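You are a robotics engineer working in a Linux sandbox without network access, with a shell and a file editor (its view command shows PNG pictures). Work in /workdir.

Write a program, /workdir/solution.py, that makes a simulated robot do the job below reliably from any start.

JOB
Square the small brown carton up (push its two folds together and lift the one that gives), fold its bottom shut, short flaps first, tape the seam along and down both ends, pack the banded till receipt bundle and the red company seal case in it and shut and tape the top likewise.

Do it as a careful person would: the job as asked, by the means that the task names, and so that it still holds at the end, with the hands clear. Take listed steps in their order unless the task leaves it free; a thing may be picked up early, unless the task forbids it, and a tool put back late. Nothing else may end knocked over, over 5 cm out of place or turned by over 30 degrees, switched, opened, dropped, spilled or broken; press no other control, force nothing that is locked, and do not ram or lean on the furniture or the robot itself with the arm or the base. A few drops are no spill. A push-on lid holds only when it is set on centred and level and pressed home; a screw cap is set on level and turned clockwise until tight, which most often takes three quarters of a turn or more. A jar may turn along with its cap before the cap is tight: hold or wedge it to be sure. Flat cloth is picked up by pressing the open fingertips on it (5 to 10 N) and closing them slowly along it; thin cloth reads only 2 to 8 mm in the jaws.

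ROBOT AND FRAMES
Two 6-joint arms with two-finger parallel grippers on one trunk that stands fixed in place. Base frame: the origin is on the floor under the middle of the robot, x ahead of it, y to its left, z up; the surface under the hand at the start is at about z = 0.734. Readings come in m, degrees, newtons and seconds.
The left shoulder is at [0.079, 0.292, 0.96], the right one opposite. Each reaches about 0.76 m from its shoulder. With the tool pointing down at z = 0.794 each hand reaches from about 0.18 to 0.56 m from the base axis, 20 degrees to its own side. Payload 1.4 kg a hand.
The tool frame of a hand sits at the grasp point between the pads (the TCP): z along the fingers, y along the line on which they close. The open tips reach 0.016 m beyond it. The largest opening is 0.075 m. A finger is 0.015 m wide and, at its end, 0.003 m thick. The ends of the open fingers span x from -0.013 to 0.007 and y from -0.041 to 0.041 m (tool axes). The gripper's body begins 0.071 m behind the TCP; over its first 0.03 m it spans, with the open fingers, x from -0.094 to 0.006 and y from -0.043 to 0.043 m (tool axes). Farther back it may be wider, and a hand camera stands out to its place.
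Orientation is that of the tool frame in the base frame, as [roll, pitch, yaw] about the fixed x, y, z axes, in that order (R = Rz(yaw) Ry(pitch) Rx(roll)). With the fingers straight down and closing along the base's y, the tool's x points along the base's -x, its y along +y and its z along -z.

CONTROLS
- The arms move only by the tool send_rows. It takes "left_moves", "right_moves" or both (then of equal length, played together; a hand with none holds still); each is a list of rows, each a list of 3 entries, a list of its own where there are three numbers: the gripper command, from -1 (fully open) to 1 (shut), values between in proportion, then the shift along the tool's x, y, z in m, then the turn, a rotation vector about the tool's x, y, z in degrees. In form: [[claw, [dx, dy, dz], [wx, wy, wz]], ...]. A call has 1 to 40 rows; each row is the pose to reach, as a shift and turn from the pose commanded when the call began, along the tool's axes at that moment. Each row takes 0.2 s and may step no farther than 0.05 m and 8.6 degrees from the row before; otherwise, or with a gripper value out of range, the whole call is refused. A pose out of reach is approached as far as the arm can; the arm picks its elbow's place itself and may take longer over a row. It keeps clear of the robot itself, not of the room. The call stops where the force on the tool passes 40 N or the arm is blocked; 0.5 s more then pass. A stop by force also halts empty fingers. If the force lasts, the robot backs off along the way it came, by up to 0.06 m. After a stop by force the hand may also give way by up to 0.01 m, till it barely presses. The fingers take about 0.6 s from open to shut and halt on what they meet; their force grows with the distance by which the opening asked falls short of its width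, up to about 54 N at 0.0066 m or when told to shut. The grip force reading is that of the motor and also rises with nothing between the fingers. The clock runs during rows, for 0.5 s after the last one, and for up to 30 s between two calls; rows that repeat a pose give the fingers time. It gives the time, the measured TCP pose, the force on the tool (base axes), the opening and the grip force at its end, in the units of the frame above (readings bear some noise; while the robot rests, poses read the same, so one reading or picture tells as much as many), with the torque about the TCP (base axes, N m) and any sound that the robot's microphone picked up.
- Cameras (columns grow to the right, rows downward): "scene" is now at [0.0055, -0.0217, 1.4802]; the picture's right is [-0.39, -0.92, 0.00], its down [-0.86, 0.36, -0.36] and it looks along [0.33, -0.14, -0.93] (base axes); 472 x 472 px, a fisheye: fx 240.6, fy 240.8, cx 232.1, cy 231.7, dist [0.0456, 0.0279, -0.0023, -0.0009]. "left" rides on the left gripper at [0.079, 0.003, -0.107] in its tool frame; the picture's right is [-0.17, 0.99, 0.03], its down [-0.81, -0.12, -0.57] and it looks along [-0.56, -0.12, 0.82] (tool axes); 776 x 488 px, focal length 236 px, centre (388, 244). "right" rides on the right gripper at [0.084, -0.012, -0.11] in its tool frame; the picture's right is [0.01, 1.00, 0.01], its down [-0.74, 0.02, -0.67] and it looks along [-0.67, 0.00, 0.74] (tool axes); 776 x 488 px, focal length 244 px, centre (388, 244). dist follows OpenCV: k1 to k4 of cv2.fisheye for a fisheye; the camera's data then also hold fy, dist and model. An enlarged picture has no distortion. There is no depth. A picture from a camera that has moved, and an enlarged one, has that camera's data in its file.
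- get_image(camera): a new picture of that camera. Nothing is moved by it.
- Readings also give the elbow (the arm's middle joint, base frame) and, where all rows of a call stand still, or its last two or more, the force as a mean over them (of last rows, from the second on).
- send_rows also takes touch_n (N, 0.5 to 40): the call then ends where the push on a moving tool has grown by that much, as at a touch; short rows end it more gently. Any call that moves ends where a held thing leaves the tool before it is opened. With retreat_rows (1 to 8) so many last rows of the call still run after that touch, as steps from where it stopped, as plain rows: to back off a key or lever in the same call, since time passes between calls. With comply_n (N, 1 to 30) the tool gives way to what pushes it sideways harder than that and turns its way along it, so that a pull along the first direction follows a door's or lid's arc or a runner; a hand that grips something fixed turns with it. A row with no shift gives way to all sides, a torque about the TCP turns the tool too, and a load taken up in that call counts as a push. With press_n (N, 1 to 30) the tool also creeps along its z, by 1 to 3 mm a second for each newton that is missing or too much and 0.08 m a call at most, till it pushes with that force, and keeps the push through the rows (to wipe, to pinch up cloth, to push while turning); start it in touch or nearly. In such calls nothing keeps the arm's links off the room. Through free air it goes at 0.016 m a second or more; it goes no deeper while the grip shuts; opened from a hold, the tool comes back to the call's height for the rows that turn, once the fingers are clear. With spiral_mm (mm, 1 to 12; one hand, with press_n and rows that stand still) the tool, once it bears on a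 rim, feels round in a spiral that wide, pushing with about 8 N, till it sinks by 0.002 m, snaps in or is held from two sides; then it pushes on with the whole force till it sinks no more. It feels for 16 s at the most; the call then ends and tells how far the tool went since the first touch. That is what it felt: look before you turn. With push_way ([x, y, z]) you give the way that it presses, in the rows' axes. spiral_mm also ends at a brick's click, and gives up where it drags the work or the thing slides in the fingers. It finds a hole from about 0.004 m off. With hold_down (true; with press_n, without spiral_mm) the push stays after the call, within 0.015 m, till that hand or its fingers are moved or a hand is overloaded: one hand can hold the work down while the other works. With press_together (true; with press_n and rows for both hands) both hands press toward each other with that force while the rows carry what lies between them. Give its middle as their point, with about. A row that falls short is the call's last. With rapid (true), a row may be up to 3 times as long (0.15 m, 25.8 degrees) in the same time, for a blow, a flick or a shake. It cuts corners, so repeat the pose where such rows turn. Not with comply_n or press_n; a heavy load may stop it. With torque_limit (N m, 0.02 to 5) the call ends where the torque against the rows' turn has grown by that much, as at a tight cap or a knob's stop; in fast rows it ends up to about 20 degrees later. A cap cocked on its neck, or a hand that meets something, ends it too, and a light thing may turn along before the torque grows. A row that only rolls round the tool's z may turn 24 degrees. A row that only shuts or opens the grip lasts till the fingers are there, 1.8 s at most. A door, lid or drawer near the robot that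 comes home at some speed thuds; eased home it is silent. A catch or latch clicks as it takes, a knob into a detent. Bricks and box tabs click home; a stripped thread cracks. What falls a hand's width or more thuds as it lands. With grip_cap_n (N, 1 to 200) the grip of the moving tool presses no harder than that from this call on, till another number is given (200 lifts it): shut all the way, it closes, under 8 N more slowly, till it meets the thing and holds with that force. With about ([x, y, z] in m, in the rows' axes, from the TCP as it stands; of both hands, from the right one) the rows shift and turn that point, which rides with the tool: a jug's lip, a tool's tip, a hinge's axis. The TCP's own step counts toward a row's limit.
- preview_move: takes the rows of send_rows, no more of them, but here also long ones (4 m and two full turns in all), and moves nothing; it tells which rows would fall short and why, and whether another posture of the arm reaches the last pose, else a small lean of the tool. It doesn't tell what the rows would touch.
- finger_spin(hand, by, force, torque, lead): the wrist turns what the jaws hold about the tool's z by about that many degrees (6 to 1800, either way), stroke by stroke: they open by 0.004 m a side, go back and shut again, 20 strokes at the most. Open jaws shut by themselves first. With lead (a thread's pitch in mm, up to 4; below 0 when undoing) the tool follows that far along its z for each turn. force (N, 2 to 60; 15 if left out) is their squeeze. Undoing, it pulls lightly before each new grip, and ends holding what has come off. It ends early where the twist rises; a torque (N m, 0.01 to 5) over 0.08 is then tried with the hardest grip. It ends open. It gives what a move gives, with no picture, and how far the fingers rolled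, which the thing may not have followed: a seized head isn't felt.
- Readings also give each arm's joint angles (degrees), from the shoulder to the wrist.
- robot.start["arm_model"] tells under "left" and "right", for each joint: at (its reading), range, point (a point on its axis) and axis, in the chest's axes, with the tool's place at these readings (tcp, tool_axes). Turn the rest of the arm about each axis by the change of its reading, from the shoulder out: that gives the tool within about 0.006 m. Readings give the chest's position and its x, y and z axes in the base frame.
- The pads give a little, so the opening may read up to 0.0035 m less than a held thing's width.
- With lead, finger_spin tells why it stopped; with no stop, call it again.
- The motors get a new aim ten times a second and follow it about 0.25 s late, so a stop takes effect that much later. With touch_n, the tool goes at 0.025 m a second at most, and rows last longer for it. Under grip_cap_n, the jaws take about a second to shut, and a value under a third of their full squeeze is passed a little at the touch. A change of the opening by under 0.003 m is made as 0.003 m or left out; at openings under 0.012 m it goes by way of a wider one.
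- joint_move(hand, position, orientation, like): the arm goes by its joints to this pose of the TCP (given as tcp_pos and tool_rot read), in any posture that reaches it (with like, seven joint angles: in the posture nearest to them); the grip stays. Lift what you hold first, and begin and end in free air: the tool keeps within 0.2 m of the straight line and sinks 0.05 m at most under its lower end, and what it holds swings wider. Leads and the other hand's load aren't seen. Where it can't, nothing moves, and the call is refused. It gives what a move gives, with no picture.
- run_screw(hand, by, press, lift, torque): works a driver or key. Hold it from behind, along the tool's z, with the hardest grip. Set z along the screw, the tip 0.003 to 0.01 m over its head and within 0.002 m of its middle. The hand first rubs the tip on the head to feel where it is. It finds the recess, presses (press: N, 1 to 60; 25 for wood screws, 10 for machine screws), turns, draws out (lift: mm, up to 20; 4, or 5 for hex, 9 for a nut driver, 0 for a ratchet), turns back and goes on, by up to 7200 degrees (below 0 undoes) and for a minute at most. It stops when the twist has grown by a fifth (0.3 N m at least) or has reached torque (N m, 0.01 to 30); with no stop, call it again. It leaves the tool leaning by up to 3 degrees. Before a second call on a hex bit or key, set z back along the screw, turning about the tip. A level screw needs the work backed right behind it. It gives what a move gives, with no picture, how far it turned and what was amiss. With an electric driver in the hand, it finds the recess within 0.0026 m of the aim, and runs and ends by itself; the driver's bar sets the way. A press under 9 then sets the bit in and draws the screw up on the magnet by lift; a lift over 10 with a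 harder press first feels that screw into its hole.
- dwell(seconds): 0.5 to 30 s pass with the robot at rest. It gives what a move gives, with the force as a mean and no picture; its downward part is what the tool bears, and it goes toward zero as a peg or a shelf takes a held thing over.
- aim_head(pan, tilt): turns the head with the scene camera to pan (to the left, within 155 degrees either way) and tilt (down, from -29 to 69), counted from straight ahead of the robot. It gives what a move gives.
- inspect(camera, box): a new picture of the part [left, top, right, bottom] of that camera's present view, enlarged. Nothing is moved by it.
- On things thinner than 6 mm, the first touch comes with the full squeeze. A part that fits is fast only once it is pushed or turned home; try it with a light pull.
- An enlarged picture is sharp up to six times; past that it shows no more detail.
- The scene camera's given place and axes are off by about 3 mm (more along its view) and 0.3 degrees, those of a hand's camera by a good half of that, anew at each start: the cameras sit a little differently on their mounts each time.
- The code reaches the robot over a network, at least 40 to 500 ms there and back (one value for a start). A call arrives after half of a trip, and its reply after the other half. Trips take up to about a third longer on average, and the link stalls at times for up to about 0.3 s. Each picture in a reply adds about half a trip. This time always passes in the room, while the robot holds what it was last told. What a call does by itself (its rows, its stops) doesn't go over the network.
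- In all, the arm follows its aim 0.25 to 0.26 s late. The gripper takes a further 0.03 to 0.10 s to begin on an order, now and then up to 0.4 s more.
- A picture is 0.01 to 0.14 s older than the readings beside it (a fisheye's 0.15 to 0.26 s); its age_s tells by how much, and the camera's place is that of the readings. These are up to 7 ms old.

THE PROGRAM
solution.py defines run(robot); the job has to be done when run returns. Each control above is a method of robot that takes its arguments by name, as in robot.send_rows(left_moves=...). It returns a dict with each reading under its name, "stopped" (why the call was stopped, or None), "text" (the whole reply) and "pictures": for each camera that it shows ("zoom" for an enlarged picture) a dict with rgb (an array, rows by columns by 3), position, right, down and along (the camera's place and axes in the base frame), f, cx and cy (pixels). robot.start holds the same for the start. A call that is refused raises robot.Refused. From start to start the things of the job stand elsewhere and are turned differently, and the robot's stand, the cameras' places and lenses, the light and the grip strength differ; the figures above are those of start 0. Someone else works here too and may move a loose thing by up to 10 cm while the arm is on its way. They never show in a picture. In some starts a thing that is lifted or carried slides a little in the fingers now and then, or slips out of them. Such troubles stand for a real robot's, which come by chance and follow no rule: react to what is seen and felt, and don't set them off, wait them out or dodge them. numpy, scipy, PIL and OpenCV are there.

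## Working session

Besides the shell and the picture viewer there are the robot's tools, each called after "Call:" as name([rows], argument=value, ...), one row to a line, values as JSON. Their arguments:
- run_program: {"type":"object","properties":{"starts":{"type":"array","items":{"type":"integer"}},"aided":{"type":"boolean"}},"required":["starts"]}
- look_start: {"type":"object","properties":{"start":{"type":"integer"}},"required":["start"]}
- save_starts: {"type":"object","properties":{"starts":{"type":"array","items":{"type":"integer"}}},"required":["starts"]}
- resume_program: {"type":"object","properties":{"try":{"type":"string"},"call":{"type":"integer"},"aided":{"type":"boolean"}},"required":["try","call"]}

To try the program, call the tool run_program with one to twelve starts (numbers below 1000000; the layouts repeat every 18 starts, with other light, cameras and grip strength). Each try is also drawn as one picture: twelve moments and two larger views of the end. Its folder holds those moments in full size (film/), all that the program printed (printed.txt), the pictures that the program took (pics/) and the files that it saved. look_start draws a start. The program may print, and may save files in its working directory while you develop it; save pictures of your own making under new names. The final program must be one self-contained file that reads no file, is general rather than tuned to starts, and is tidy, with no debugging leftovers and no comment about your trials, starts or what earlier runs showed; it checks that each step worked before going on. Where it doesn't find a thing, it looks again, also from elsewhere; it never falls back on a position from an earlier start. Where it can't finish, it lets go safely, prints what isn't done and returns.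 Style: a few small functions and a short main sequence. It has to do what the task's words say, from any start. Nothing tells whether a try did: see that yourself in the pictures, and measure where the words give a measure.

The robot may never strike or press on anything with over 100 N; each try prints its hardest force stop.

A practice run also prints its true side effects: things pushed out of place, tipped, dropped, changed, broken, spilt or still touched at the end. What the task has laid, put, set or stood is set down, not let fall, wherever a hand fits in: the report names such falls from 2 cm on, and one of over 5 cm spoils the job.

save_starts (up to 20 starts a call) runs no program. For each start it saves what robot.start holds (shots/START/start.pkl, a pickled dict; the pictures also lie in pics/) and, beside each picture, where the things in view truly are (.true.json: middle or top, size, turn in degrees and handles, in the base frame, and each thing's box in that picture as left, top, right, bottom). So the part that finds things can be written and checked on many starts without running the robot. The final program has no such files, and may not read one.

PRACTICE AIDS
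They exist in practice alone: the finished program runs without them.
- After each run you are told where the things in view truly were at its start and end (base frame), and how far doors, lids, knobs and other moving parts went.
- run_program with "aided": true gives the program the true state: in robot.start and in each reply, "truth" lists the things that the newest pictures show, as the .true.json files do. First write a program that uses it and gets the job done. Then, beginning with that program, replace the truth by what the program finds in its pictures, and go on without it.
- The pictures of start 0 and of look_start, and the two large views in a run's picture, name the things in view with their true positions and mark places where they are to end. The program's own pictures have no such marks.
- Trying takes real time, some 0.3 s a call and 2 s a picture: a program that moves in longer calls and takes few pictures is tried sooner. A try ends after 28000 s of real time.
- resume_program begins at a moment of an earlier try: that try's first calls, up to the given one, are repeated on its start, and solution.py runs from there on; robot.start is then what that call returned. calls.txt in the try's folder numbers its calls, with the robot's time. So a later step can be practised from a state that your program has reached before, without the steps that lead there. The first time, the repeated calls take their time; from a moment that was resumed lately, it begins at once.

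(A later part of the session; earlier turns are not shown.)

```bash
cd /workdir && cat dev/moves.py
```

```text
# ---------------------------------------------------------------- moves on the carton

PITCHES = (20, 30, 40, 50, 60)


def hovering(way, height):
    return [above(way[0], height), *way, above(way[-1], height)]


def slide(job, carton, place):
    """Drags, under the fingertips, that end of the flat carton which is the farther from its place."""
    ends = ([at(ground(state), [along, 0, 2 * CARD]) for state in (carton, place)] for along in (0.12, -0.12))
    start, end = max(ends, key=lambda pair: np.linalg.norm(pair[1] - pair[0]))
    away, push = unit((start - BASE['right']) * [1, 1, 0]), 2.5 * unit(end - start) - 5 * Z
    before, first, last, after = easiest('right', (hovering([hand(start, away, pitch), hand(end, away, pitch)], 0.08)
                                                   for pitch in (0, 10, 20)))
    job.jaws['right'] = 0.01
    job.approach(carton, right=before)
    job.move(right=[first, loaded('right', first, -5 * Z), loaded('right', last, push), last, after], speed=0.07)


def at_fold(side, carton, pitch, skew=0, force=0, weight=0, out=0, up=0):
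    """The fingertips against the fold on their own side of the lying carton."""
    G, diagonal = ground(carton), X * LONG + rot(Y, -skew) @ X * SHORT
    fold, push = X * (skew / 2400 - (LONG + SHORT) / 2), unit(diagonal) * force
    out += 0.006 * np.sin(np.radians(pitch))
    if side == 'left':
        T = hand(fold + [-out - 0.002, 0, 0.003 + up], Y, pitch, -np.interp(skew, [30, 110], [35, 52]))
        push = push * X - Z * (0.4 * force + 0.5 * weight)
    else:
        T, push = hand(fold + diagonal + [out + 0.0035, 0, 0.005 + up], Y, pitch, 52), -push
    return loaded(side, G @ T, G[:3, :3] @ push - Z * weight)


def square(job, carton):
    """Pushes the folds together and lifts the right one, past square, since the card springs back."""
    def poses(side, pitch, stations):
        return [at_fold(side, carton, pitch, *station) for station in stations]

    def hands(*stations):
        return [poses(side, pitches[side], stations) for side in SIDES]

    first, last = (0, 0, 0, 0.015, 0.08), (55, 0, 0, 0.03, 0.06)
    pitches = {s: easiest_of(s, range(0, 31, 5), lambda p: poses(s, p, [first, (20, 16), [120], last])) for s in SIDES}
    job.jaws.update(left=0, right=0.005)
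    job.approach(carton, *(way[0] for way in hands(first)))
    job.move(*hands((0, 0, 0, 0.015, 0.01)), speed=0.1)
    job.move(*hands((0, 0, 2, 0.015), (0, 0, 2), (0, 11, 2)), speed=0.04)
    for force in range(13, 23, 2):
        job.move(*hands((20, force, 1)), speed=0.04)
        if span(*map(job.where, SIDES)) < 0.352:
            break
    else:
        job.move(*hands((5, 6), [0], (0, 0, 0, 0.015)), speed=0.04)
        raise Trouble('the carton does not give')
    job.move(*hands(*((a, np.interp(a, [36, 60], [10, 6]), 1) for a in range(36, 121, 12))), speed=0.05)
    job.move(*hands((95, 2), [70], (55, 0, 0, 0.02), last), speed=0.07)


def on_flap(carton, flap, angle, pitch, along=0, reach=0.055):
    """A hand with the flap between its fingertips."""
    return hinge(carton, flap) @ pose(R=rot(X, INWARD[flap] * angle)) @ hand([along, 0, reach], X, pitch)


def stand_up(job, carton, place):
    """Takes the lying carton by its uppermost near flap and stands it up at its place."""
    def way(pitch):
        poses = [on_flap(between(carton, place, t), BACK, 18 * t - 30, pitch, reach=0.048) for t in np.linspace(0.1, 1, 7)]
        before, first = (pose(on_flap(carton, BACK, carton.back, pitch, reach=reach)[:3, 3], poses[0][:3, :3])
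                         for reach in (0.085, 0.048))
        return [above(before, 0.07), before, first, *(above(T, 0.01) for T in poses), poses[-1]]

    poses = easiest('left', map(way, PITCHES[1:]))
    job.jaws['left'] = WIDE
    job.approach(carton, left=poses[0])
    job.move(left=poses[1:3], speed=0.08)
    job.jaws['left'] = 0
    job.move(left=poses[3], speed=0.06)
    job.take(left=CARD)
    job.move(left=poses[4:], speed=0.08)
    job.grip(left=0.04)
    job.move(left=above(poses[-1], 0.08))


def true_up(job, carton, place):
    """Twists the standing carton by two flaps well past square, so that it comes back to square at its place."""
    def way(flap, along, pitch):
        return hovering([on_flap(state, flap, carton[6 + flap], pitch, along) for state in states], 0.07)

    twisted = place._replace(yaw=place.yaw - 35, skew=142)
    states = [between(*ends, t) for ends in pairwise((carton, twisted, place, twisted, place)) for t in np.linspace(0, 1, 5)]
    left = easiest('left', (way(BACK, -0.04, pitch) for pitch in PITCHES))
    right = easiest('right', (way(RIGHT, 0, pitch) for pitch in PITCHES))
    job.jaws.update(left=0.05, right=0.05)
    job.approach(carton, left[0], right[0])
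    job.move(left[1], right[1], speed=0.08)
    job.take(left=CARD, right=CARD)
    job.move(left[2:-1], right[2:-1], speed=0.08, spin=20)
    job.grip(left=0.04, right=0.04)
    job.move(left[-1], right[-1])


def crease(job, carton, place, flap):
    """Takes a flap, draws the carton to its place and leans the flap inward, which breaks its crease."""
    side, first, there = SIDES[flap % 2], carton[6 + flap], placed(carton, place)
    stations = [(carton, first, 0.125), (carton, first, 0.055), *((there, a, 0.055) for a in (first, 15, 30, 46, 33, 20)),
                (there, 20, 0.11), (there, 0, 0.125)]
    way = easiest(side, ([on_flap(state, flap, angle, pitch, -0.02, reach) for state, angle, reach in stations]
                         for pitch in PITCHES))
    job.jaws[side] = 0.05
    job.approach(carton, **{side: way[0]})
    job.move(**{side: way[1]}, speed=0.08)
    job.take(**{side: CARD})
    job.move(**{side: way[2:-2]}, speed=0.08, spin=20)
    job.grip(**{side: 0.035})
    job.move(**{side: way[-2:]})


def against_flap(side, carton, flap, angle, force=0, up=0):
    """The shut fingertips on the outer face of a flap. Deep in the carton the hand has to be nearly upright."""
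    H, R = hinge(carton, flap), rot(X, INWARD[flap] * angle)
    inward, reach = -INWARD[flap] * R[:, 1], np.interp(angle, [50, 150], [0.06, 0.035])
    point = R[:, 2] * reach - inward * 0.003 + [-0.022, 0, up]
    lean = INWARD[flap] * np.interp(angle, [20, 90, 160], [-45, -25, -4])
    T, = easiest(side, ([H @ hand(point, X, pitch, lean)] for pitch in range(6, 7 if angle > 100 else 61, 4)))
    return loaded(side, T, H[:3, :3] @ inward * force)


def fold(job, carton, flaps, angle):
    """Pushes two facing flaps in at once, so that the two pushes cancel."""
    def hands(*how):
        return [against_flap(side, carton, flap, *how) for side, flap in zip(SIDES, flaps)]

    job.jaws.update(left=0, right=0)
    job.approach(carton, *hands(-10, 0, 0.07))
    job.move(*zip(hands(-10), hands(15)), speed=0.1)
    job.move(*zip(*map(hands, np.linspace(30, angle, 9), (3, 3, 3.5, 4, 4.5, 5, 5.5, 6.5, 8))), speed=0.05)
    note('tips', job, hands(angle), carton)
    left_over = abs(span(*map(job.where, SIDES)) - span(*hands(angle)))
    job.move(*zip(*map(hands, np.linspace(angle, 30, 6)), hands(10, 0, 0.07)), speed=0.1)
    job.require(left_over < 0.015, 'the flaps have not gone all the way')


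def at_corner(side, carton, pitch, force=0, out=0, up=0):
    """An open hand with the pad of its lower finger on the carton's end, near an upper corner."""
    M, sign = middle(carton), -1 if side == 'left' else 1
    R, pad = rot(Z, carton.yaw) @ rot(X, pitch) @ hand(0, Y, 0, sign * 33)[:3, :3], np.array([0, -sign * WIDE / 2, TIP])
    T = pose(at(M, [sign * (0.107 + out), -0.055, 0.033]) + Z * up - R @ pad, R)
    return loaded(side, T, (0.12 * Z - sign * M[:3, 0]) * force, pad)


def lay_down(job, carton, place):
    """Takes the standing carton between two pads and lays it over, away from the robot."""
    def poses(side, pitch, stations):
        return [at_corner(side, between(carton, place, min(1, 1.3 * t))._replace(tip=-90 * t), pitch, *how)
                for t, *how in stations]

    def hands(*stations):
        return [poses(side, pitches[side], stations) for side in SIDES]

    first, last = (0, 0, 0.02, 0.05), (1, 0, 0.03, 0.05)
    pitches = {side: easiest_of(side, (20, 30, 40), lambda p: poses(side, p, [first, [0.6], [1], last])) for side in SIDES}
    job.jaws.update(left=WIDE, right=WIDE)
    job.approach(carton, *(way[0] for way in hands(first)))
    job.move(*hands((0, 0, 0.02), [0], (0, 4)), speed=0.05)
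    job.move(*hands(*((t, 4, 0, 0.012 * (t < 0.8)) for t in np.linspace(0, 1, 10))), speed=0.05)
    job.move(*hands([1], (1, 0, 0.025), last), speed=0.07)


# ---------------------------------------------------------------- moves with the gun and the goods

HANDLE, GUN_WEIGHT, GUN_MIDDLE = 0.022, 5, np.array([0.02, 0, 0.025])
BRACKET = np.array([0.07, 0, -0.118])
WORK_GRIP = pose([-0.05, -0.018, 0.028], axes(rot(Y, -25) @ -Z, X))
CARRY_GRIP = WORK_GRIP @ pose(R=rot(Z, 180))


def with_gun(job, G, grip, push=(0, 0, 0)):
    """The pose to ask for, so that the gun hangs at G and its roller pushes with that force."""
    T = loaded('right', G @ grip, Z * job.gun_weight, at(inv(grip), GUN_MIDDLE))
    return loaded('right', T, push, at(inv(grip), ROLLER))


def lift_gun(job, gun, grip):
    """Picks the gun up and weighs it."""
    job.jaws['right'] = 0.06
    job.approach(gun, right=above(ground(gun) @ grip, 0.08))
    job.move(right=ground(gun) @ grip, speed=0.08)
    job.take(right=HANDLE)
    job.move(right=with_gun(job, ground(gun), grip), speed=0.06)
    for G in (above(ground(gun), height) for height in (0.03, 0.045)):
        job.move(right=with_gun(job, G, grip), speed=0.06)
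        job.weigh_gun(G @ grip, at(inv(grip), GUN_MIDDLE))


def set_gun(job, gun, grip):
    job.check_hold(right=HANDLE)
    job.swing(right=with_gun(job, above(ground(gun), 0.04), grip))
    job.move(right=[with_gun(job, ground(gun), grip), ground(gun) @ grip], speed=0.05)
    job.grip(right=0.06)
    job.move(right=above(ground(gun) @ grip, 0.08))


def on_seam(job, carton, along, up, slope, push=(0, 0, 0)):
    """The gun with its roller in the plane of the seam, its handle rising by the slope."""
    M = middle(carton)
    G = M @ pose([along, 0, TOP + up], axes(-Y, rot(Y, slope) @ X)) @ pose(-ROLLER)
    return with_gun(job, G, WORK_GRIP, M[:3, :3] @ push)


def tape(job, carton):
    """Rolls tape up one end, along the seam and down the other end, and cuts it; the left hand holds the flaps down."""
    def roll(*stations, push=(0, 0, 0), speed=0.03):
        job.move(right=[on_seam(job, carton, *station, push) for station in stations], speed=speed)

    beside = middle(carton) @ hand([-0.04, 0.058, TOP], rot(Z, -50) @ X, 60)
    ready = on_seam(job, carton, 0.15, 0.03, 75)
    aside = tool('right', joints('right', ready)[0] - [30, 0, 0, 0, 0, 0])
    job.swing(right=aside)
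    try:
        carton = hold_shut(job, carton)
        job.swing(right=ready)
        roll((0.145, -0.058, 92), (0.119, -0.058, 92), speed=0.06)
        roll((0.119, -0.058, 92), (0.119, -0.016, 92), push=-4.5 * X)
        roll((0.122, -0.01, 92), (0.122, 0.016, 92), (0.105, 0.016, 90), speed=0.06)
        roll((0.105, 0.01, 90), (0.06, 0.01, 88), push=-5 * Z)
        job.move(left=above(job.where('left'), 0.02))
        job.jaws['left'] = 0.012
        job.move(left=[above(beside, 0.03), beside, loaded('left', beside, -16 * Z)], speed=0.06)
        roll((0, 0.01, 72), (-0.1, 0.01, 42), push=-5 * Z)
        roll((-0.105, 0.016, 38), (-0.128, 0.014, 30), (-0.128, -0.013, 30), (-0.119, -0.013, 32), speed=0.06)
        roll((-0.119, -0.013, 32), push=4 * X)
        roll((-0.126, -0.013, 32), (-0.126, -0.028, 32), (-0.119, -0.028, 32), speed=0.06)
        roll((-0.119, -0.028, 32), (-0.119, -0.048, 33), (-0.119, -0.062, 37), push=4 * X)
        roll((-0.119, -0.058, 60), push=3 * X)
        roll((-0.135, -0.05, 60), speed=0.1)
    finally:
        roller = at(job.where('right') @ inv(WORK_GRIP), ROLLER)
        job.move(right=[above(job.goal['right'], middle(carton)[2, 3] + TOP + 0.045 - roller[2]), ready], speed=0.1)
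        job.move(left=[job.where('left'), backed(job.where('left'), 0.02), above(beside, 0.09)], speed=0.08)
        job.swing(right=aside)


def pack(job, item, carton, floor):
    """Sets a thing into the carton, across its middle. It is held near one end, so that the hand fits in."""
    depth = 0.016

    def grip(turn, pitch, lean):
        sink = depth + item.width / 4 * np.tan(np.radians(abs(lean)))
        return ground(item) @ pose(R=rot(Z, turn)) @ hand([-0.028, 0, item.height - sink], X, pitch, lean)

    def inside(lean):
        lying = pose(Z * (floor + item.height / 2 + item.width / 2 * np.sin(np.radians(lean))), rot(Y, -lean))
        T = lying @ hand([0, -0.031, item.height / 2 - depth], Y, -10)
        T = above(T, max(0, 0.183 - at(T, BRACKET)[2]))
        return ground(carton) @ [shifted(T, lying[:3, 2] * 0.15 + Y * 0.007), T]

    def aloft(T, slack):
        T = pose(T[:3, 3], tool('left', joints('left', T)[0] - [0, 0, 0, slack, 0, 0])[:3, :3])
        return [above(T, carton.z + 0.225 - at(T @ inv(pick), shape(item)[0])[:, 2].min())]

    tilts = sorted(product((-10, 0, 10, 20, 30), range(-24, 25, 8)), key=lambda t: t[0] + 2 * abs(t[1]))
    picks = (grip(turn, *tilt) for tilt in tilts for turn in (0, 180))
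    hover, pick = easiest('left', ([backed(T, 0.08), T] for T in picks))
    mouth, place = easiest('left', map(inside, range(0, 29, 4)))
    lifted, over = (easiest('left', (aloft(T, slack) for slack in range(0, 31, 5)))[0] for T in (hover, mouth))
    job.jaws['left'] = min(WIDE, item.width + 0.028)
    job.approach(item, left=hover)
    job.move(left=pick, speed=0.06)
    job.take(left=item.width)
    job.move(left=[hover, lifted], speed=0.1)
    try:
        job.approach(carton, left=over)
    except Trouble:
        job.check_hold(left=item.width)
        job.move(left=[lifted, hover, pick], speed=0.08)
        raise
    job.check_hold(left=item.width)
    job.move(left=[mouth, place], speed=0.06)
    job.grip(left=item.width + 0.012)
    job.move(left=[mouth, over], speed=0.1)


def hold_shut(job, carton):
    """Presses both long flaps down, with one finger of the left hand on each."""
    def across(state, pitch):
        return middle(state) @ hand([-0.06, 0, TOP], X, pitch)

    pitch = easiest_of('left', PITCHES[1:], lambda p: hovering([across(carton, p)], 0.09))
    job.jaws['left'] = WIDE
    job.approach(carton, left=above(across(carton, pitch), 0.09) @ pose(Y * 0.02))
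    job.move(left=above(across(carton, pitch), 0.075), speed=0.04)
    down = across(job.seen_from('left', carton), pitch)
    job.move(left=[above(down, 0.065), down, loaded('left', down, -16 * Z)], speed=0.05)
    held = placed(carton, job.seen_from('scene', carton))
    job.require(is_at(held, carton, 0.012, 6) and abs(job.where('left') - down)[2, 3] < 0.018, 'the flaps are not both down')
    return held
```

```bash
cd /workdir && cat dev/job.py; cat dev/plan.py
```

```text
# ---------------------------------------------------------------- the job

class Job(Rig):
    """The arms, the cameras and what is known of the things."""

    def __init__(self, robot):
        super().__init__(robot)
        self.eye, self.gun_weight = Eye(self), GUN_WEIGHT
        self.carton = self.standing = self.lying = self.gun = self.gun_home = self.gun_stand = None

    def approach(self, thing, left=None, right=None):
        """Goes near a thing and makes sure that it is still there; where the arms hide it, they make way once."""
        back = dict(self.goal)
        self.swing(left, right)
        if not self.eye.still_there(thing):
            self.swing(**back)
            if not self.eye.still_there(thing):
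                raise Trouble(f'the {name_of(thing)} has been moved')
            self.swing(left, right)

    def attempt(self, moves, *args):
        """Makes the moves and clears the view. Tells whether they went through."""
        try:
            moves(self, *args)
            self.park()
            return True
        except Trouble as trouble:
            print(f'{moves.__name__}: {trouble}')
            self.let_go()
            return False

    def let_go(self):
        self.grip(**{s: min(WIDE, self.opening(s) + 0.012) for s in SIDES})
        for side in SIDES:
            with suppress(Trouble):
                self.move(**{side: easiest(side, [[backed(self.where(side), d)] for d in (0.1, 0.05, 0)])})
                self.swing(**{side: tool(side, joints(side, self.goal[side])[0] - [0, 15, 0, 0, 0, 0])})
        self.park()

    def weigh_gun(self, aim, point):
        """Corrects the gun's weight by how far its middle, a point of the tool, hangs below its aim."""
        give = levers('right', joints('right', aim)[0], point)[:, 2] ** 2 @ (1 / STIFFNESS)
        self.gun_weight = np.clip(self.gun_weight + (at(aim, point) - at(self.where('right'), point))[2] / give, 2, 9)
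        note('weight', self)

    def seen_from(self, camera, thing):
        _, share, seen = fit(self.eye.picture(camera) if camera in SIDES else self.eye.zoom(thing), thing)
        note('hand', share, seen, thing)
        return seen if share > 0.4 else thing

    def see_carton(self, *guesses):
        self.carton = self.eye.find([self.carton, *guesses], range(-45, 46, 5))
        return self.carton

    def see_gun(self, *guesses):
        self.gun = self.eye.find([self.gun, *guesses], range(-180, 180, 6))
        return self.gun


def tries(count):
    yield from range(count)
    raise Trouble(f'{count} tries have failed')


def calibrate(job):
    """Finds the flat carton and sets the arms and cameras right by pictures of it."""
    job.park()
    for _ in tries(3):
        guess = search(job.eye.picture(), Carton(0.4, -0.1, TABLE, -90), range(-85, 90, 5), 1)
        carton = job.eye.find([guess], range(-45, 46, 5))
        pictures = [job.eye.zoom(carton)]
        for side in SIDES:
            pictures += job.eye.look_round(side, carton, 8)
        if job.eye.still_there(carton):
            job.carton, share = job.eye.calibrate(pictures, carton)
            note('survey', job, None, pictures, share)
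            if share > 0.4:
                return


def choose_places(job):
    overview = job.eye.picture()
    job.gun = search(overview, Gun(0.45, -0.55, job.carton.z, 0), range(-180, 180, 6), 0.3)
    job.gun_home = job.see_gun()
    job.standing, job.lying, job.gun_stand = plan(overview, job.see_carton(), job.gun)


def carry_gun(job, place):
    lift_gun(job, job.gun, CARRY_GRIP)
    set_gun(job, place, CARRY_GRIP)


def put_gun(job, place):
    for _ in tries(5):
        if is_at(job.see_gun(place), place, 0.025, 8):
            return
        job.attempt(carry_gun, place)


def get_ready(job):
    calibrate(job)
    choose_places(job)
    put_gun(job, job.gun_stand)


def square_up(job):
    for _ in tries(9):
        carton = job.see_carton(job.lying, job.carton._replace(skew=60))
        if carton.skew > 40:
            return
        if is_at(carton, job.lying, 0.02, 8):
            job.attempt(square, carton)
        else:
            job.attempt(slide, carton, job.lying)


def stand(job):
    for _ in tries(4):
        place = placed(job.carton, job.standing, tip=0, back=-12)
        if job.see_carton(place).tip == 0:
            return
        job.attempt(stand_up, job.carton, place)


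def make_true(job):
    for _ in tries(4):
        if abs(job.see_carton(placed(job.carton, job.standing, skew=90)).skew - 90) < 4:
            return
        job.attempt(true_up, job.carton, job.standing)


def with_flaps(carton, flaps, angle):
    return carton._replace(**{carton._fields[6 + flap]: angle for flap in flaps})


def fold_flaps(job, flaps, push_to, rest):
    for flap in flaps:
        for _ in tries(3):
            if job.attempt(crease, job.see_carton(), job.standing, flap):
                break
        job.carton = with_flaps(job.carton, [flap], 20)
    for _ in tries(3):
        if job.attempt(fold, job.see_carton(), flaps, push_to):
            break
    job.carton = with_flaps(job.carton, flaps, rest)


def fold_short_flaps(job):
    fold_flaps(job, (LEFT, RIGHT), 165, 90)


def fold_long_flaps(job):
    fold_flaps(job, (BACK, FRONT), 90, 46)


def use_gun(job, carton):
    lift_gun(job, job.gun, WORK_GRIP)
    try:
        tape(job, carton)
    finally:
        set_gun(job, job.gun_stand, WORK_GRIP)


def is_taped(job, carton):
    """Whether the seam and both ends are yellower all along the tape's way than beside it."""
    def covered(picture, points):
        seen = placed(carton, fit(picture, carton)[2])
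        lanes = at(middle(seen), np.add(points, np.multiply.outer([[0], [-0.045], [0.045]], Y)))
        yellow = sample(tints(picture)[1], project(picture, lanes))
        note('lane', picture, yellow[0] - yellow[1:].max(0))
        return (yellow[0] - yellow[1:].max(0) > 0.12).all()

    end = np.array([[0.107, 0, TOP - down] for down in (0.019, 0.036, 0.054)])
    if not covered(job.eye.zoom(carton), [*end * [-1, 1, 1], *np.linspace([-0.095, 0, TOP], [0.095, 0, TOP], 20)]):
        return False
    job.jaws['right'] = WIDE
    job.swing(right=middle(carton) @ hand([0.18, -0.07, 0.09], unit(Y - X), 20, -15))
    picture = job.eye.picture('right')
    job.park()
    return covered(picture, end)


def tape_seam(job):
    for _ in tries(5):
        put_gun(job, job.gun_stand)
        job.attempt(use_gun, job.see_carton())
        if is_taped(job, job.see_carton(with_flaps(job.carton, range(4), 90))):
            return


def turn_over(job):
    lying = job.lying._replace(skew=90, under=90)
    for _ in tries(4):
        if job.see_carton(lying).tip:
            return
        job.attempt(lay_down, job.carton, placed(job.carton, lying))


def is_packed(job, item):
    """Whether the thing shows through the carton's mouth."""
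    picture = job.eye.zoom(job.see_carton())
    rim = at(middle(job.carton), list(product((-0.09, 0.09), (-0.06, 0.06), [HINGES[FRONT] + FLAP])))
    mouth, whole = (covered_by(picture, pieces) for pieces in ([rim], shape(placed(item, job.carton))))
    note('lane', picture, (colour_of(item)(picture)[mouth] > 0.7).sum() / whole.sum())
    return (colour_of(item)(picture)[mouth] > 0.7).sum() > 0.1 * whole.sum()


def pack_goods(job):
    turns, floor = range(0, 180, 8), 2 * CARD
    tray = search(job.eye.picture(), Tray(0.5, 0.2, job.carton.z), turns, 0.25)
    red = tints(job.eye.zoom(tray))[0]
    job.eye.red = np.median(red[red > 0.35])
    for kind in (Bundle, Case):
        item = kind(tray.x, tray.y, tray.z + 0.004)
        for _ in tries(4):
            item = job.eye.find([search(job.eye.picture(), item, turns, 0.15)], turns)
            job.attempt(pack, item, job.see_carton(), floor)
            if is_packed(job, item):
                break
        floor += item.height


def return_gun(job):
    put_gun(job, job.gun_home)


STEPS = {'find the things': [get_ready],
         'square the carton up': [square_up, stand, make_true],
         'fold the bottom shut': [fold_short_flaps, fold_long_flaps],
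         'tape the bottom': [tape_seam],
         'pack the goods': [turn_over, stand, pack_goods],
         'fold the top shut': [fold_short_flaps, fold_long_flaps],
         'tape the top': [tape_seam],
         'put the tape gun back': [return_gun]}


def run(robot):
    job, to_do = Job(robot), list(STEPS)
    try:
        while to_do:
            for step in STEPS[to_do[0]]:
                step(job)
            to_do.pop(0)
    except Trouble as trouble:
        with suppress(Trouble):
            job.let_go()
            if job.gun_home:
                return_gun(job)
                to_do.pop()
        print(f'Given up: {trouble}. Not done: {", ".join(to_do)}.')

# ---------------------------------------------------------------- places

def patch(start, end, half_width):
    return np.array(list(product(np.linspace(start, end, 11), np.linspace(-half_width, half_width, 7), [0])))


FLAT_ROOM, LYING_ROOM = patch(-0.18, 0.18, 0.125), patch(-0.21, 0.3, 0.125)
STANDING_ROOM, GUN_ROOM = patch(-0.107, 0.107, 0.077), patch(-0.15, 0.15, 0.06)


class Rehearsal:
    """Stands in for the robot and notes how near their limits the moves would take the arms."""

    gun_weight = GUN_WEIGHT

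    def __init__(self, floor):
        self.floor, self.ease, self.jaws, self.goal = floor, np.inf, {}, {}

    def move(self, left=None, right=None, **pace):
        for side, way in zip(SIDES, (left, right)):
            if way is not None:
                way = np.reshape(way, (-1, 4, 4))
                self.ease, self.goal[side] = min(self.ease, ease(side, way)), way[-1]
        if self.ease <= self.floor:
            raise Trouble('a place is out of reach')

    def approach(self, thing, left=None, right=None):
        self.move(left, right)

    def where(self, side):
        return self.goal[side]

    def seen_from(self, side, thing):
        return thing

    swing = move

    def __getattr__(self, name):
        return lambda *args, **kwargs: None


def distances(mask):
    """For each cell, how deep it lies in the mask; below 0 outside."""
    inner, outer = (cv2.distanceTransform(np.uint8(m), cv2.DIST_L2, 5) for m in (mask, ~mask))
    return (inner - outer) * CELL


def room_of(thing, room):
    return silhouette(GRID.shape, [cells(at(ground(thing), room))]) > 0


def best_place(wish, turns, room, top, taken, moves):
    """The place nearest to the wish with room around it and the moves well within reach, else the best one."""
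    clear, inside, best = distances(~taken), distances(top > 0), (-30, wish)
    steps = np.arange(-0.24, 0.25, 0.02)
    for dx, dy, turn in sorted(product(steps, steps, turns), key=lambda d: np.linalg.norm(np.divide(d, [1, 1, 300]))):
        place = wish._replace(x=wish.x + dx, y=wish.y + dy, yaw=wish.yaw + turn)
        whole, core = cells(at(ground(place), [[room], [room * 0.45]]))
        space = 400 * min(sample(clear, whole).min(), sample(inside, core).min())
        if space > best[0] + 1 and best[0] < 8:
            rehearsal = Rehearsal(best[0] + 1)
            try:
                moves(rehearsal, place)
                best = min(space, rehearsal.ease), place
            except Trouble:
                pass
    note('place', best)
    return best[1]


def work_standing(job, place):
    """The seam has to point past the left shoulder, or the gun's handle would meet the left arm."""
    job.ease, upright = 300 * at(inv(ground(place)), BASE['left'])[1], place._replace(under=90)
    pack(job, Bundle(0.4, 0.2, place.z), upright, 0.01)
    for carton in (place, upright):
        tape(job, carton)
        for flap in range(4):
            crease(job, carton, place, flap)
        fold(job, carton, (LEFT, RIGHT), 165)
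        fold(job, carton, (BACK, FRONT), 90)
    true_up(job, place._replace(skew=60), place)


def work_lying(job, place, standing):
    stand_up(job, place._replace(skew=60), standing)
    square(job, place)
    lay_down(job, standing, place._replace(skew=90))


def work_gun(job, place):
    for grip in (WORK_GRIP, CARRY_GRIP):
        lift_gun(job, place, grip)


def plan(picture, carton, gun):
    """Where the carton is to stand and to lie, and where the gun is to wait."""
    note('plan', picture, carton, gun)
    top, bare = table_top(picture, carton.z)
    loose = cv2.dilate(silhouette(top.shape, shadows(picture, carton) + shadows(picture, gun)) | room_of(gun, GUN_ROOM), np.ones((15, 15)))
    taken = cv2.morphologyEx(np.uint8(top > bare + loose), cv2.MORPH_OPEN, np.ones((7, 7))) > 0
    standing = best_place(Carton(0.43, -0.12, carton.z, -46, 0, 90), (-6, -3, 0, 3, 6), STANDING_ROOM, top,
                          taken | room_of(gun, GUN_ROOM), work_standing)
    lying = best_place(Carton(*standing[:3], -100), range(-30, 31, 10), LYING_ROOM, top, taken,
                       lambda job, place: work_lying(job, place, standing))
    taken |= room_of(carton, FLAT_ROOM) | room_of(lying, LYING_ROOM) | room_of(standing, FLAT_ROOM)
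    return standing, lying, best_place(Gun(0.42, -0.56, gun.z, 40), range(-30, 31, 10), GUN_ROOM, top, taken, work_gun)
```

```bash
cd /workdir && cat dev/geo.py
```

```text
"""Erects a flat carton, tapes its bottom, packs two things into it and tapes its top."""
import re
from collections import namedtuple
from contextlib import suppress
from itertools import chain, combinations, pairwise, product

import cv2
import numpy as np
from scipy.spatial.transform import Rotation

X, Y, Z = np.eye(3)
SIDES = ('left', 'right')
WIDE, TIP = 0.075, 0.016


class Trouble(Exception):
    """A step has not worked."""


# ---------------------------------------------------------------- poses

def unit(v):
    return np.asarray(v, float) / np.linalg.norm(v)


def rot(axis, deg):
    return cv2.Rodrigues(unit(axis) * np.radians(deg))[0]


def rotvec(R):
    return np.degrees(Rotation.from_matrix(R).as_rotvec())


def pose(p=(0, 0, 0), R=np.eye(3)):
    T = np.eye(4)
    T[:3, :3], T[:3, 3] = R, p
    return T


def nudge(d):
    """The pose of a shift in mm and a turn in degrees."""
    return pose(np.divide(d[:3], 1000), cv2.Rodrigues(np.radians(d[3:]))[0])


def axes(z, x):
    z = unit(z)
    x = unit(x - z * np.dot(x, z))
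    return np.column_stack([x, np.cross(z, x), z])


def inv(T):
    return pose(-T[:3, :3].T @ T[:3, 3], T[:3, :3].T)


def at(T, p):
    return np.asarray(p, float) @ T[:3, :3].T + T[:3, 3]


def shifted(T, d):
    return pose(T[:3, 3] + d, T[:3, :3])


def above(T, height):
    return shifted(T, Z * height)


def backed(T, distance):
    return T @ pose(-Z * distance)


def blend(A, B, t):
    turn = np.radians(rotvec(A[:3, :3].T @ B[:3, :3]))
    return pose(A[:3, 3] + t * (B[:3, 3] - A[:3, 3]), A[:3, :3] @ cv2.Rodrigues(t * turn)[0])


def gap(A, B):
    return np.linalg.norm(A[:3, 3] - B[:3, 3]), np.linalg.norm(rotvec(A[:3, :3].T @ B[:3, :3]))


def span(left, right):
    """The distance between the fingertips of the two hands."""
    return gap(backed(left, -TIP), backed(right, -TIP))[0]


def hand(point, away, pitch=0, lean=0):
    """The fingertips on a point, the camera opposite to `away`: pitched toward that way, then leaned about it."""
    R = rot(away, lean) @ rot(np.cross(away, Z), pitch) @ axes(-Z, -away)
    return pose(point - R[:, 2] * TIP, R)


# ---------------------------------------------------------------- arms

BASE = {'left': np.array([0.06, 0.3, 0.96]), 'right': np.array([0.06, -0.3, 0.96])}
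LIMITS = np.array([[-148, 148], [-88, 118], [2, 175], [-88, 88], [-88, 88], [-118, 118]], float)
UPPER, FORE, BEND, WRIST, HAND = 0.264, 0.2523, 13.76, 0.074, np.array([0.0445, 0, 0.166])
STIFFNESS = np.array([80, 80, 80, 10, 10, 10])
LAG, SAG, PLAY = np.array([0.62, 1.37, 0.98, 0.7, 1.0, 0.75]), np.array([0, 0.15, 0.15, 0.25, 0, 0]), 0.19
PARKED = {'left': np.array([60, -10, 100, 80, 0, 0.]), 'right': np.array([-70, -10, 100, 80, 0, 0.])}


def joints(side, T):
    """Joint angles (pan, shoulder, elbow, pitch, yaw, roll) and the stretch, 1 at the end of the reach."""
    R = T[:3, :3]
    w = T[:3, 3] - R @ HAND - BASE[side]
    pan = np.arctan2(w[1], w[0])
    out, across = np.array([np.cos(pan), np.sin(pan), 0]), np.array([-np.sin(pan), np.cos(pan), 0])
    pitch, yaw = np.arctan2(R[:, 2] @ out, R[2, 2]) % (2 * np.pi), np.arcsin(np.clip(R[:, 2] @ across, -1, 1))
    unrolled = out * np.cos(pitch) - Z * np.sin(pitch)
    roll = np.arctan2(-unrolled @ R[:, 1], unrolled @ R[:, 0])
    r, h = w @ out - 0.02 - WRIST * np.sin(pitch), w[2] - WRIST * np.cos(pitch)
    elbow = np.arccos(np.clip((r * r + h * h - UPPER ** 2 - FORE ** 2) / (2 * UPPER * FORE), -1, 1))
    shoulder = np.arctan2(r, h) - np.arctan2(FORE * np.sin(elbow), UPPER + FORE * np.cos(elbow))
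    q = np.degrees([pan, shoulder, elbow, pitch - shoulder - elbow, yaw, roll]) + [0, 0, BEND, -BEND, 0, 0]
    return q, np.hypot(r, h) / (UPPER + FORE)


def tool(side, q):
    """The pose of the tool at these joint angles."""
    slopes = np.radians([q[1], q[1] + q[2] - BEND, q[1] + q[2] + q[3]])
    lengths, pan = np.array([UPPER, FORE, WRIST]), rot(Z, q[0])
    R = pan @ rot(Y, q[1] + q[2] + q[3]) @ rot(X, -q[4]) @ rot(Z, q[5])
    return pose(BASE[side] + pan @ [0.02 + lengths @ np.sin(slopes), 0, lengths @ np.cos(slopes)] + R @ HAND, R)


def margin(side, T):
    """Degrees left to the nearest joint limit, or their like to the robot's own body; below 0 out of reach."""
    q, stretch = joints(side, T)
    beyond = np.maximum(abs(at(T, [[0, 0, 0], [0.084, 0, -0.122], -HAND])) - [0.14, 0.38, 0.9], 0)
    body = (np.linalg.norm(beyond, axis=1) - [0.04, 0.035, 0.065]).min()
    return min((q - LIMITS[:, 0]).min(), (LIMITS[:, 1] - q).min(), (0.975 - stretch) * 250, body * 400)


def levers(side, q, point):
    """How a point of the tool moves with each joint, in metres a radian."""
    return (np.array([at(tool(side, q + d), point) for d in np.eye(6)]) - at(tool(side, q), point)) / np.radians(1)


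def loaded(side, T, force, point=(0, 0, TIP)):
    """The pose to ask for, so that the soft arm stands at T while this point of the tool pushes with the force."""
    q, stretch = joints(side, T)
    if stretch >= 1 or not np.any(force):
        return T
    return tool(side, q + np.degrees(levers(side, q, point) @ force / STIFFNESS))


def ease(side, way):
    return min(margin(side, T) for T in way)


def easiest_of(side, choices, way):
    """The first choice whose way lies well within reach, else the best."""
    tried = []
    for choice in choices:
        tried.append((ease(side, way(choice)), choice))
        if tried[-1][0] > 10:
            break
    return max(tried, key=lambda t: t[0])[1]


def easiest(side, ways):
    return easiest_of(side, ways, list)


class Rig:
    """Both arms. Poses are true ones: the joints' errors and their friction are made up for."""

    def __init__(self, robot):
        self.robot, self.last = robot, robot.dwell(seconds=0.5)
        self.error = {s: np.zeros(9) for s in SIDES}
        self.lead = {s: np.zeros(6) for s in SIDES}
        self.jaws = {s: WIDE for s in SIDES}
        self.sent, self.goal = {}, {}
        for side in SIDES:
            self.restart(side)

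    def reading(self, side):
        R = Rotation.from_euler('xyz', self.last[side + '_tool_rot'], degrees=True).as_matrix()
        return pose(self.last[side + '_tcp_pos'], R)

    def angles(self, side):
        """The joint angles with the gears' play, which the hand's weight or the last move has taken up."""
        q = joints(side, self.reading(side))[0]
        wrist = np.tanh(levers(side, q, [-0.035, 0, -0.105])[3:, 2] / 0.012)
        return q - PLAY * np.r_[self.lead[side][0] / LAG[0], 0, 0, wrist]

    def where(self, side, angles=None):
        angles = self.angles(side) if angles is None else angles
        return shifted(tool(side, angles + self.error[side][:6]), self.error[side][6:])

    def opening(self, side):
        return self.last[side + '_opening']

    def restart(self, side):
        """Makes the commanded pose a known one."""
        self.sent[side] = self.reading(side)
        with suppress(self.robot.Refused):
            self.last = self.robot.joint_move(hand=side, position=self.last[side + '_tcp_pos'],
                                              orientation=self.last[side + '_tool_rot'])
        self.goal[side], self.lead[side] = self.where(side), np.zeros(6)

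    def row(self, side, T):
        old, new = (joints(side, shifted(U, -self.error[side][6:]))[0] for U in (self.goal[side], T))
        self.goal[side], self.lead[side] = T, np.clip(self.lead[side] + 3 * (new - old), -LAG, LAG)
        return tool(side, np.clip(new - self.error[side][:6] + self.lead[side] - SAG, *(LIMITS + [0.5, -0.5]).T))

    def send(self, aims):
        steps = {s: [inv(self.sent[s]) @ aim[s] for aim in aims] for s in aims[0]}
        rows = {s + '_moves': [[1 - 2 * self.jaws[s] / WIDE, D[:3, 3].tolist(), rotvec(D[:3, :3]).tolist()]
                               for D in steps[s]] for s in steps}
        try:
            self.last = self.robot.send_rows(**rows)
        except self.robot.Refused as refusal:
            self.last = dict(self.last, stopped=str(refusal))
        self.sent.update(aims[-1])
        short = [float(distance) for distance in re.findall(r'short by (\S+) m', self.last['text'])]
        trouble = self.last['stopped'] or max(short, default=0) > 0.015 and 'an arm falls short'
        if trouble or short:
            note('short', self.last['text'])
            for side in SIDES:
                self.restart(side)
        if trouble:
            raise Trouble(trouble)

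    def move(self, left=None, right=None, speed=0.15, spin=30):
        """Takes one hand or both through poses; lists of equal length are played together."""
        ways = {s: list(np.reshape(w, (-1, 4, 4))) for s, w in zip(SIDES, (left, right)) if w is not None}
        if min(ease(s, w) for s, w in ways.items()) < -6:
            raise Trouble('a place is out of reach')
        ways = {s: [self.goal[s], *w, w[-1]] for s, w in ways.items()}
        aims = [{s: self.sent[s] for s in ways}]
        for i in range(min(map(len, ways.values())) - 1):
            count = int(np.max([np.divide(gap(*w[i:i + 2]), (speed / 5, spin / 5)) for w in ways.values()])) + 1
            for t in np.arange(1, count + 1) / count:
                old, new = aims[-1], {s: self.row(s, blend(*w[i:i + 2], t)) for s, w in ways.items()}
                parts = int(np.max([np.divide(gap(old[s], new[s]), (0.049, 8.4)) for s in ways])) + 1
                aims += [{s: blend(old[s], new[s], (k + 1) / parts) for s in ways} for k in range(parts)]
        for first in range(1, len(aims), 40):
            self.send(aims[first:first + 40])

    def swing(self, left=None, right=None):
        """Takes one hand or both to a pose by the joints."""
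        ends = {s: (joints(s, self.goal[s])[0], joints(s, T)[0]) for s, T in zip(SIDES, (left, right)) if T is not None}
        self.move(**{s: [tool(s, q) for q in np.linspace(*ends[s], 9)[1:]] for s in ends}, speed=0.22, spin=40)

    def grip(self, **widths):
        """Sets the jaws. Letting a thing go may end the call early, so it is then sent again."""
        self.jaws.update(widths)
        for _ in range(2):
            with suppress(Trouble):
                return self.send([{s: self.sent[s] for s in widths}] * 3)

    def take(self, **widths):
        self.grip(**dict.fromkeys(widths, 0))
        self.check_hold(**widths)

    def require(self, fact, otherwise):
        if not fact:
            raise Trouble(otherwise)

    def check_hold(self, **widths):
        for side, width in widths.items():
            self.require(max(width - 0.009, 0.0005) < self.opening(side) < width + 0.008,
                         f'the {side} hand does not hold what it should')

    def park(self, *sides):
        self.swing(**{s: tool(s, PARKED[s]) for s in sides or SIDES})
```

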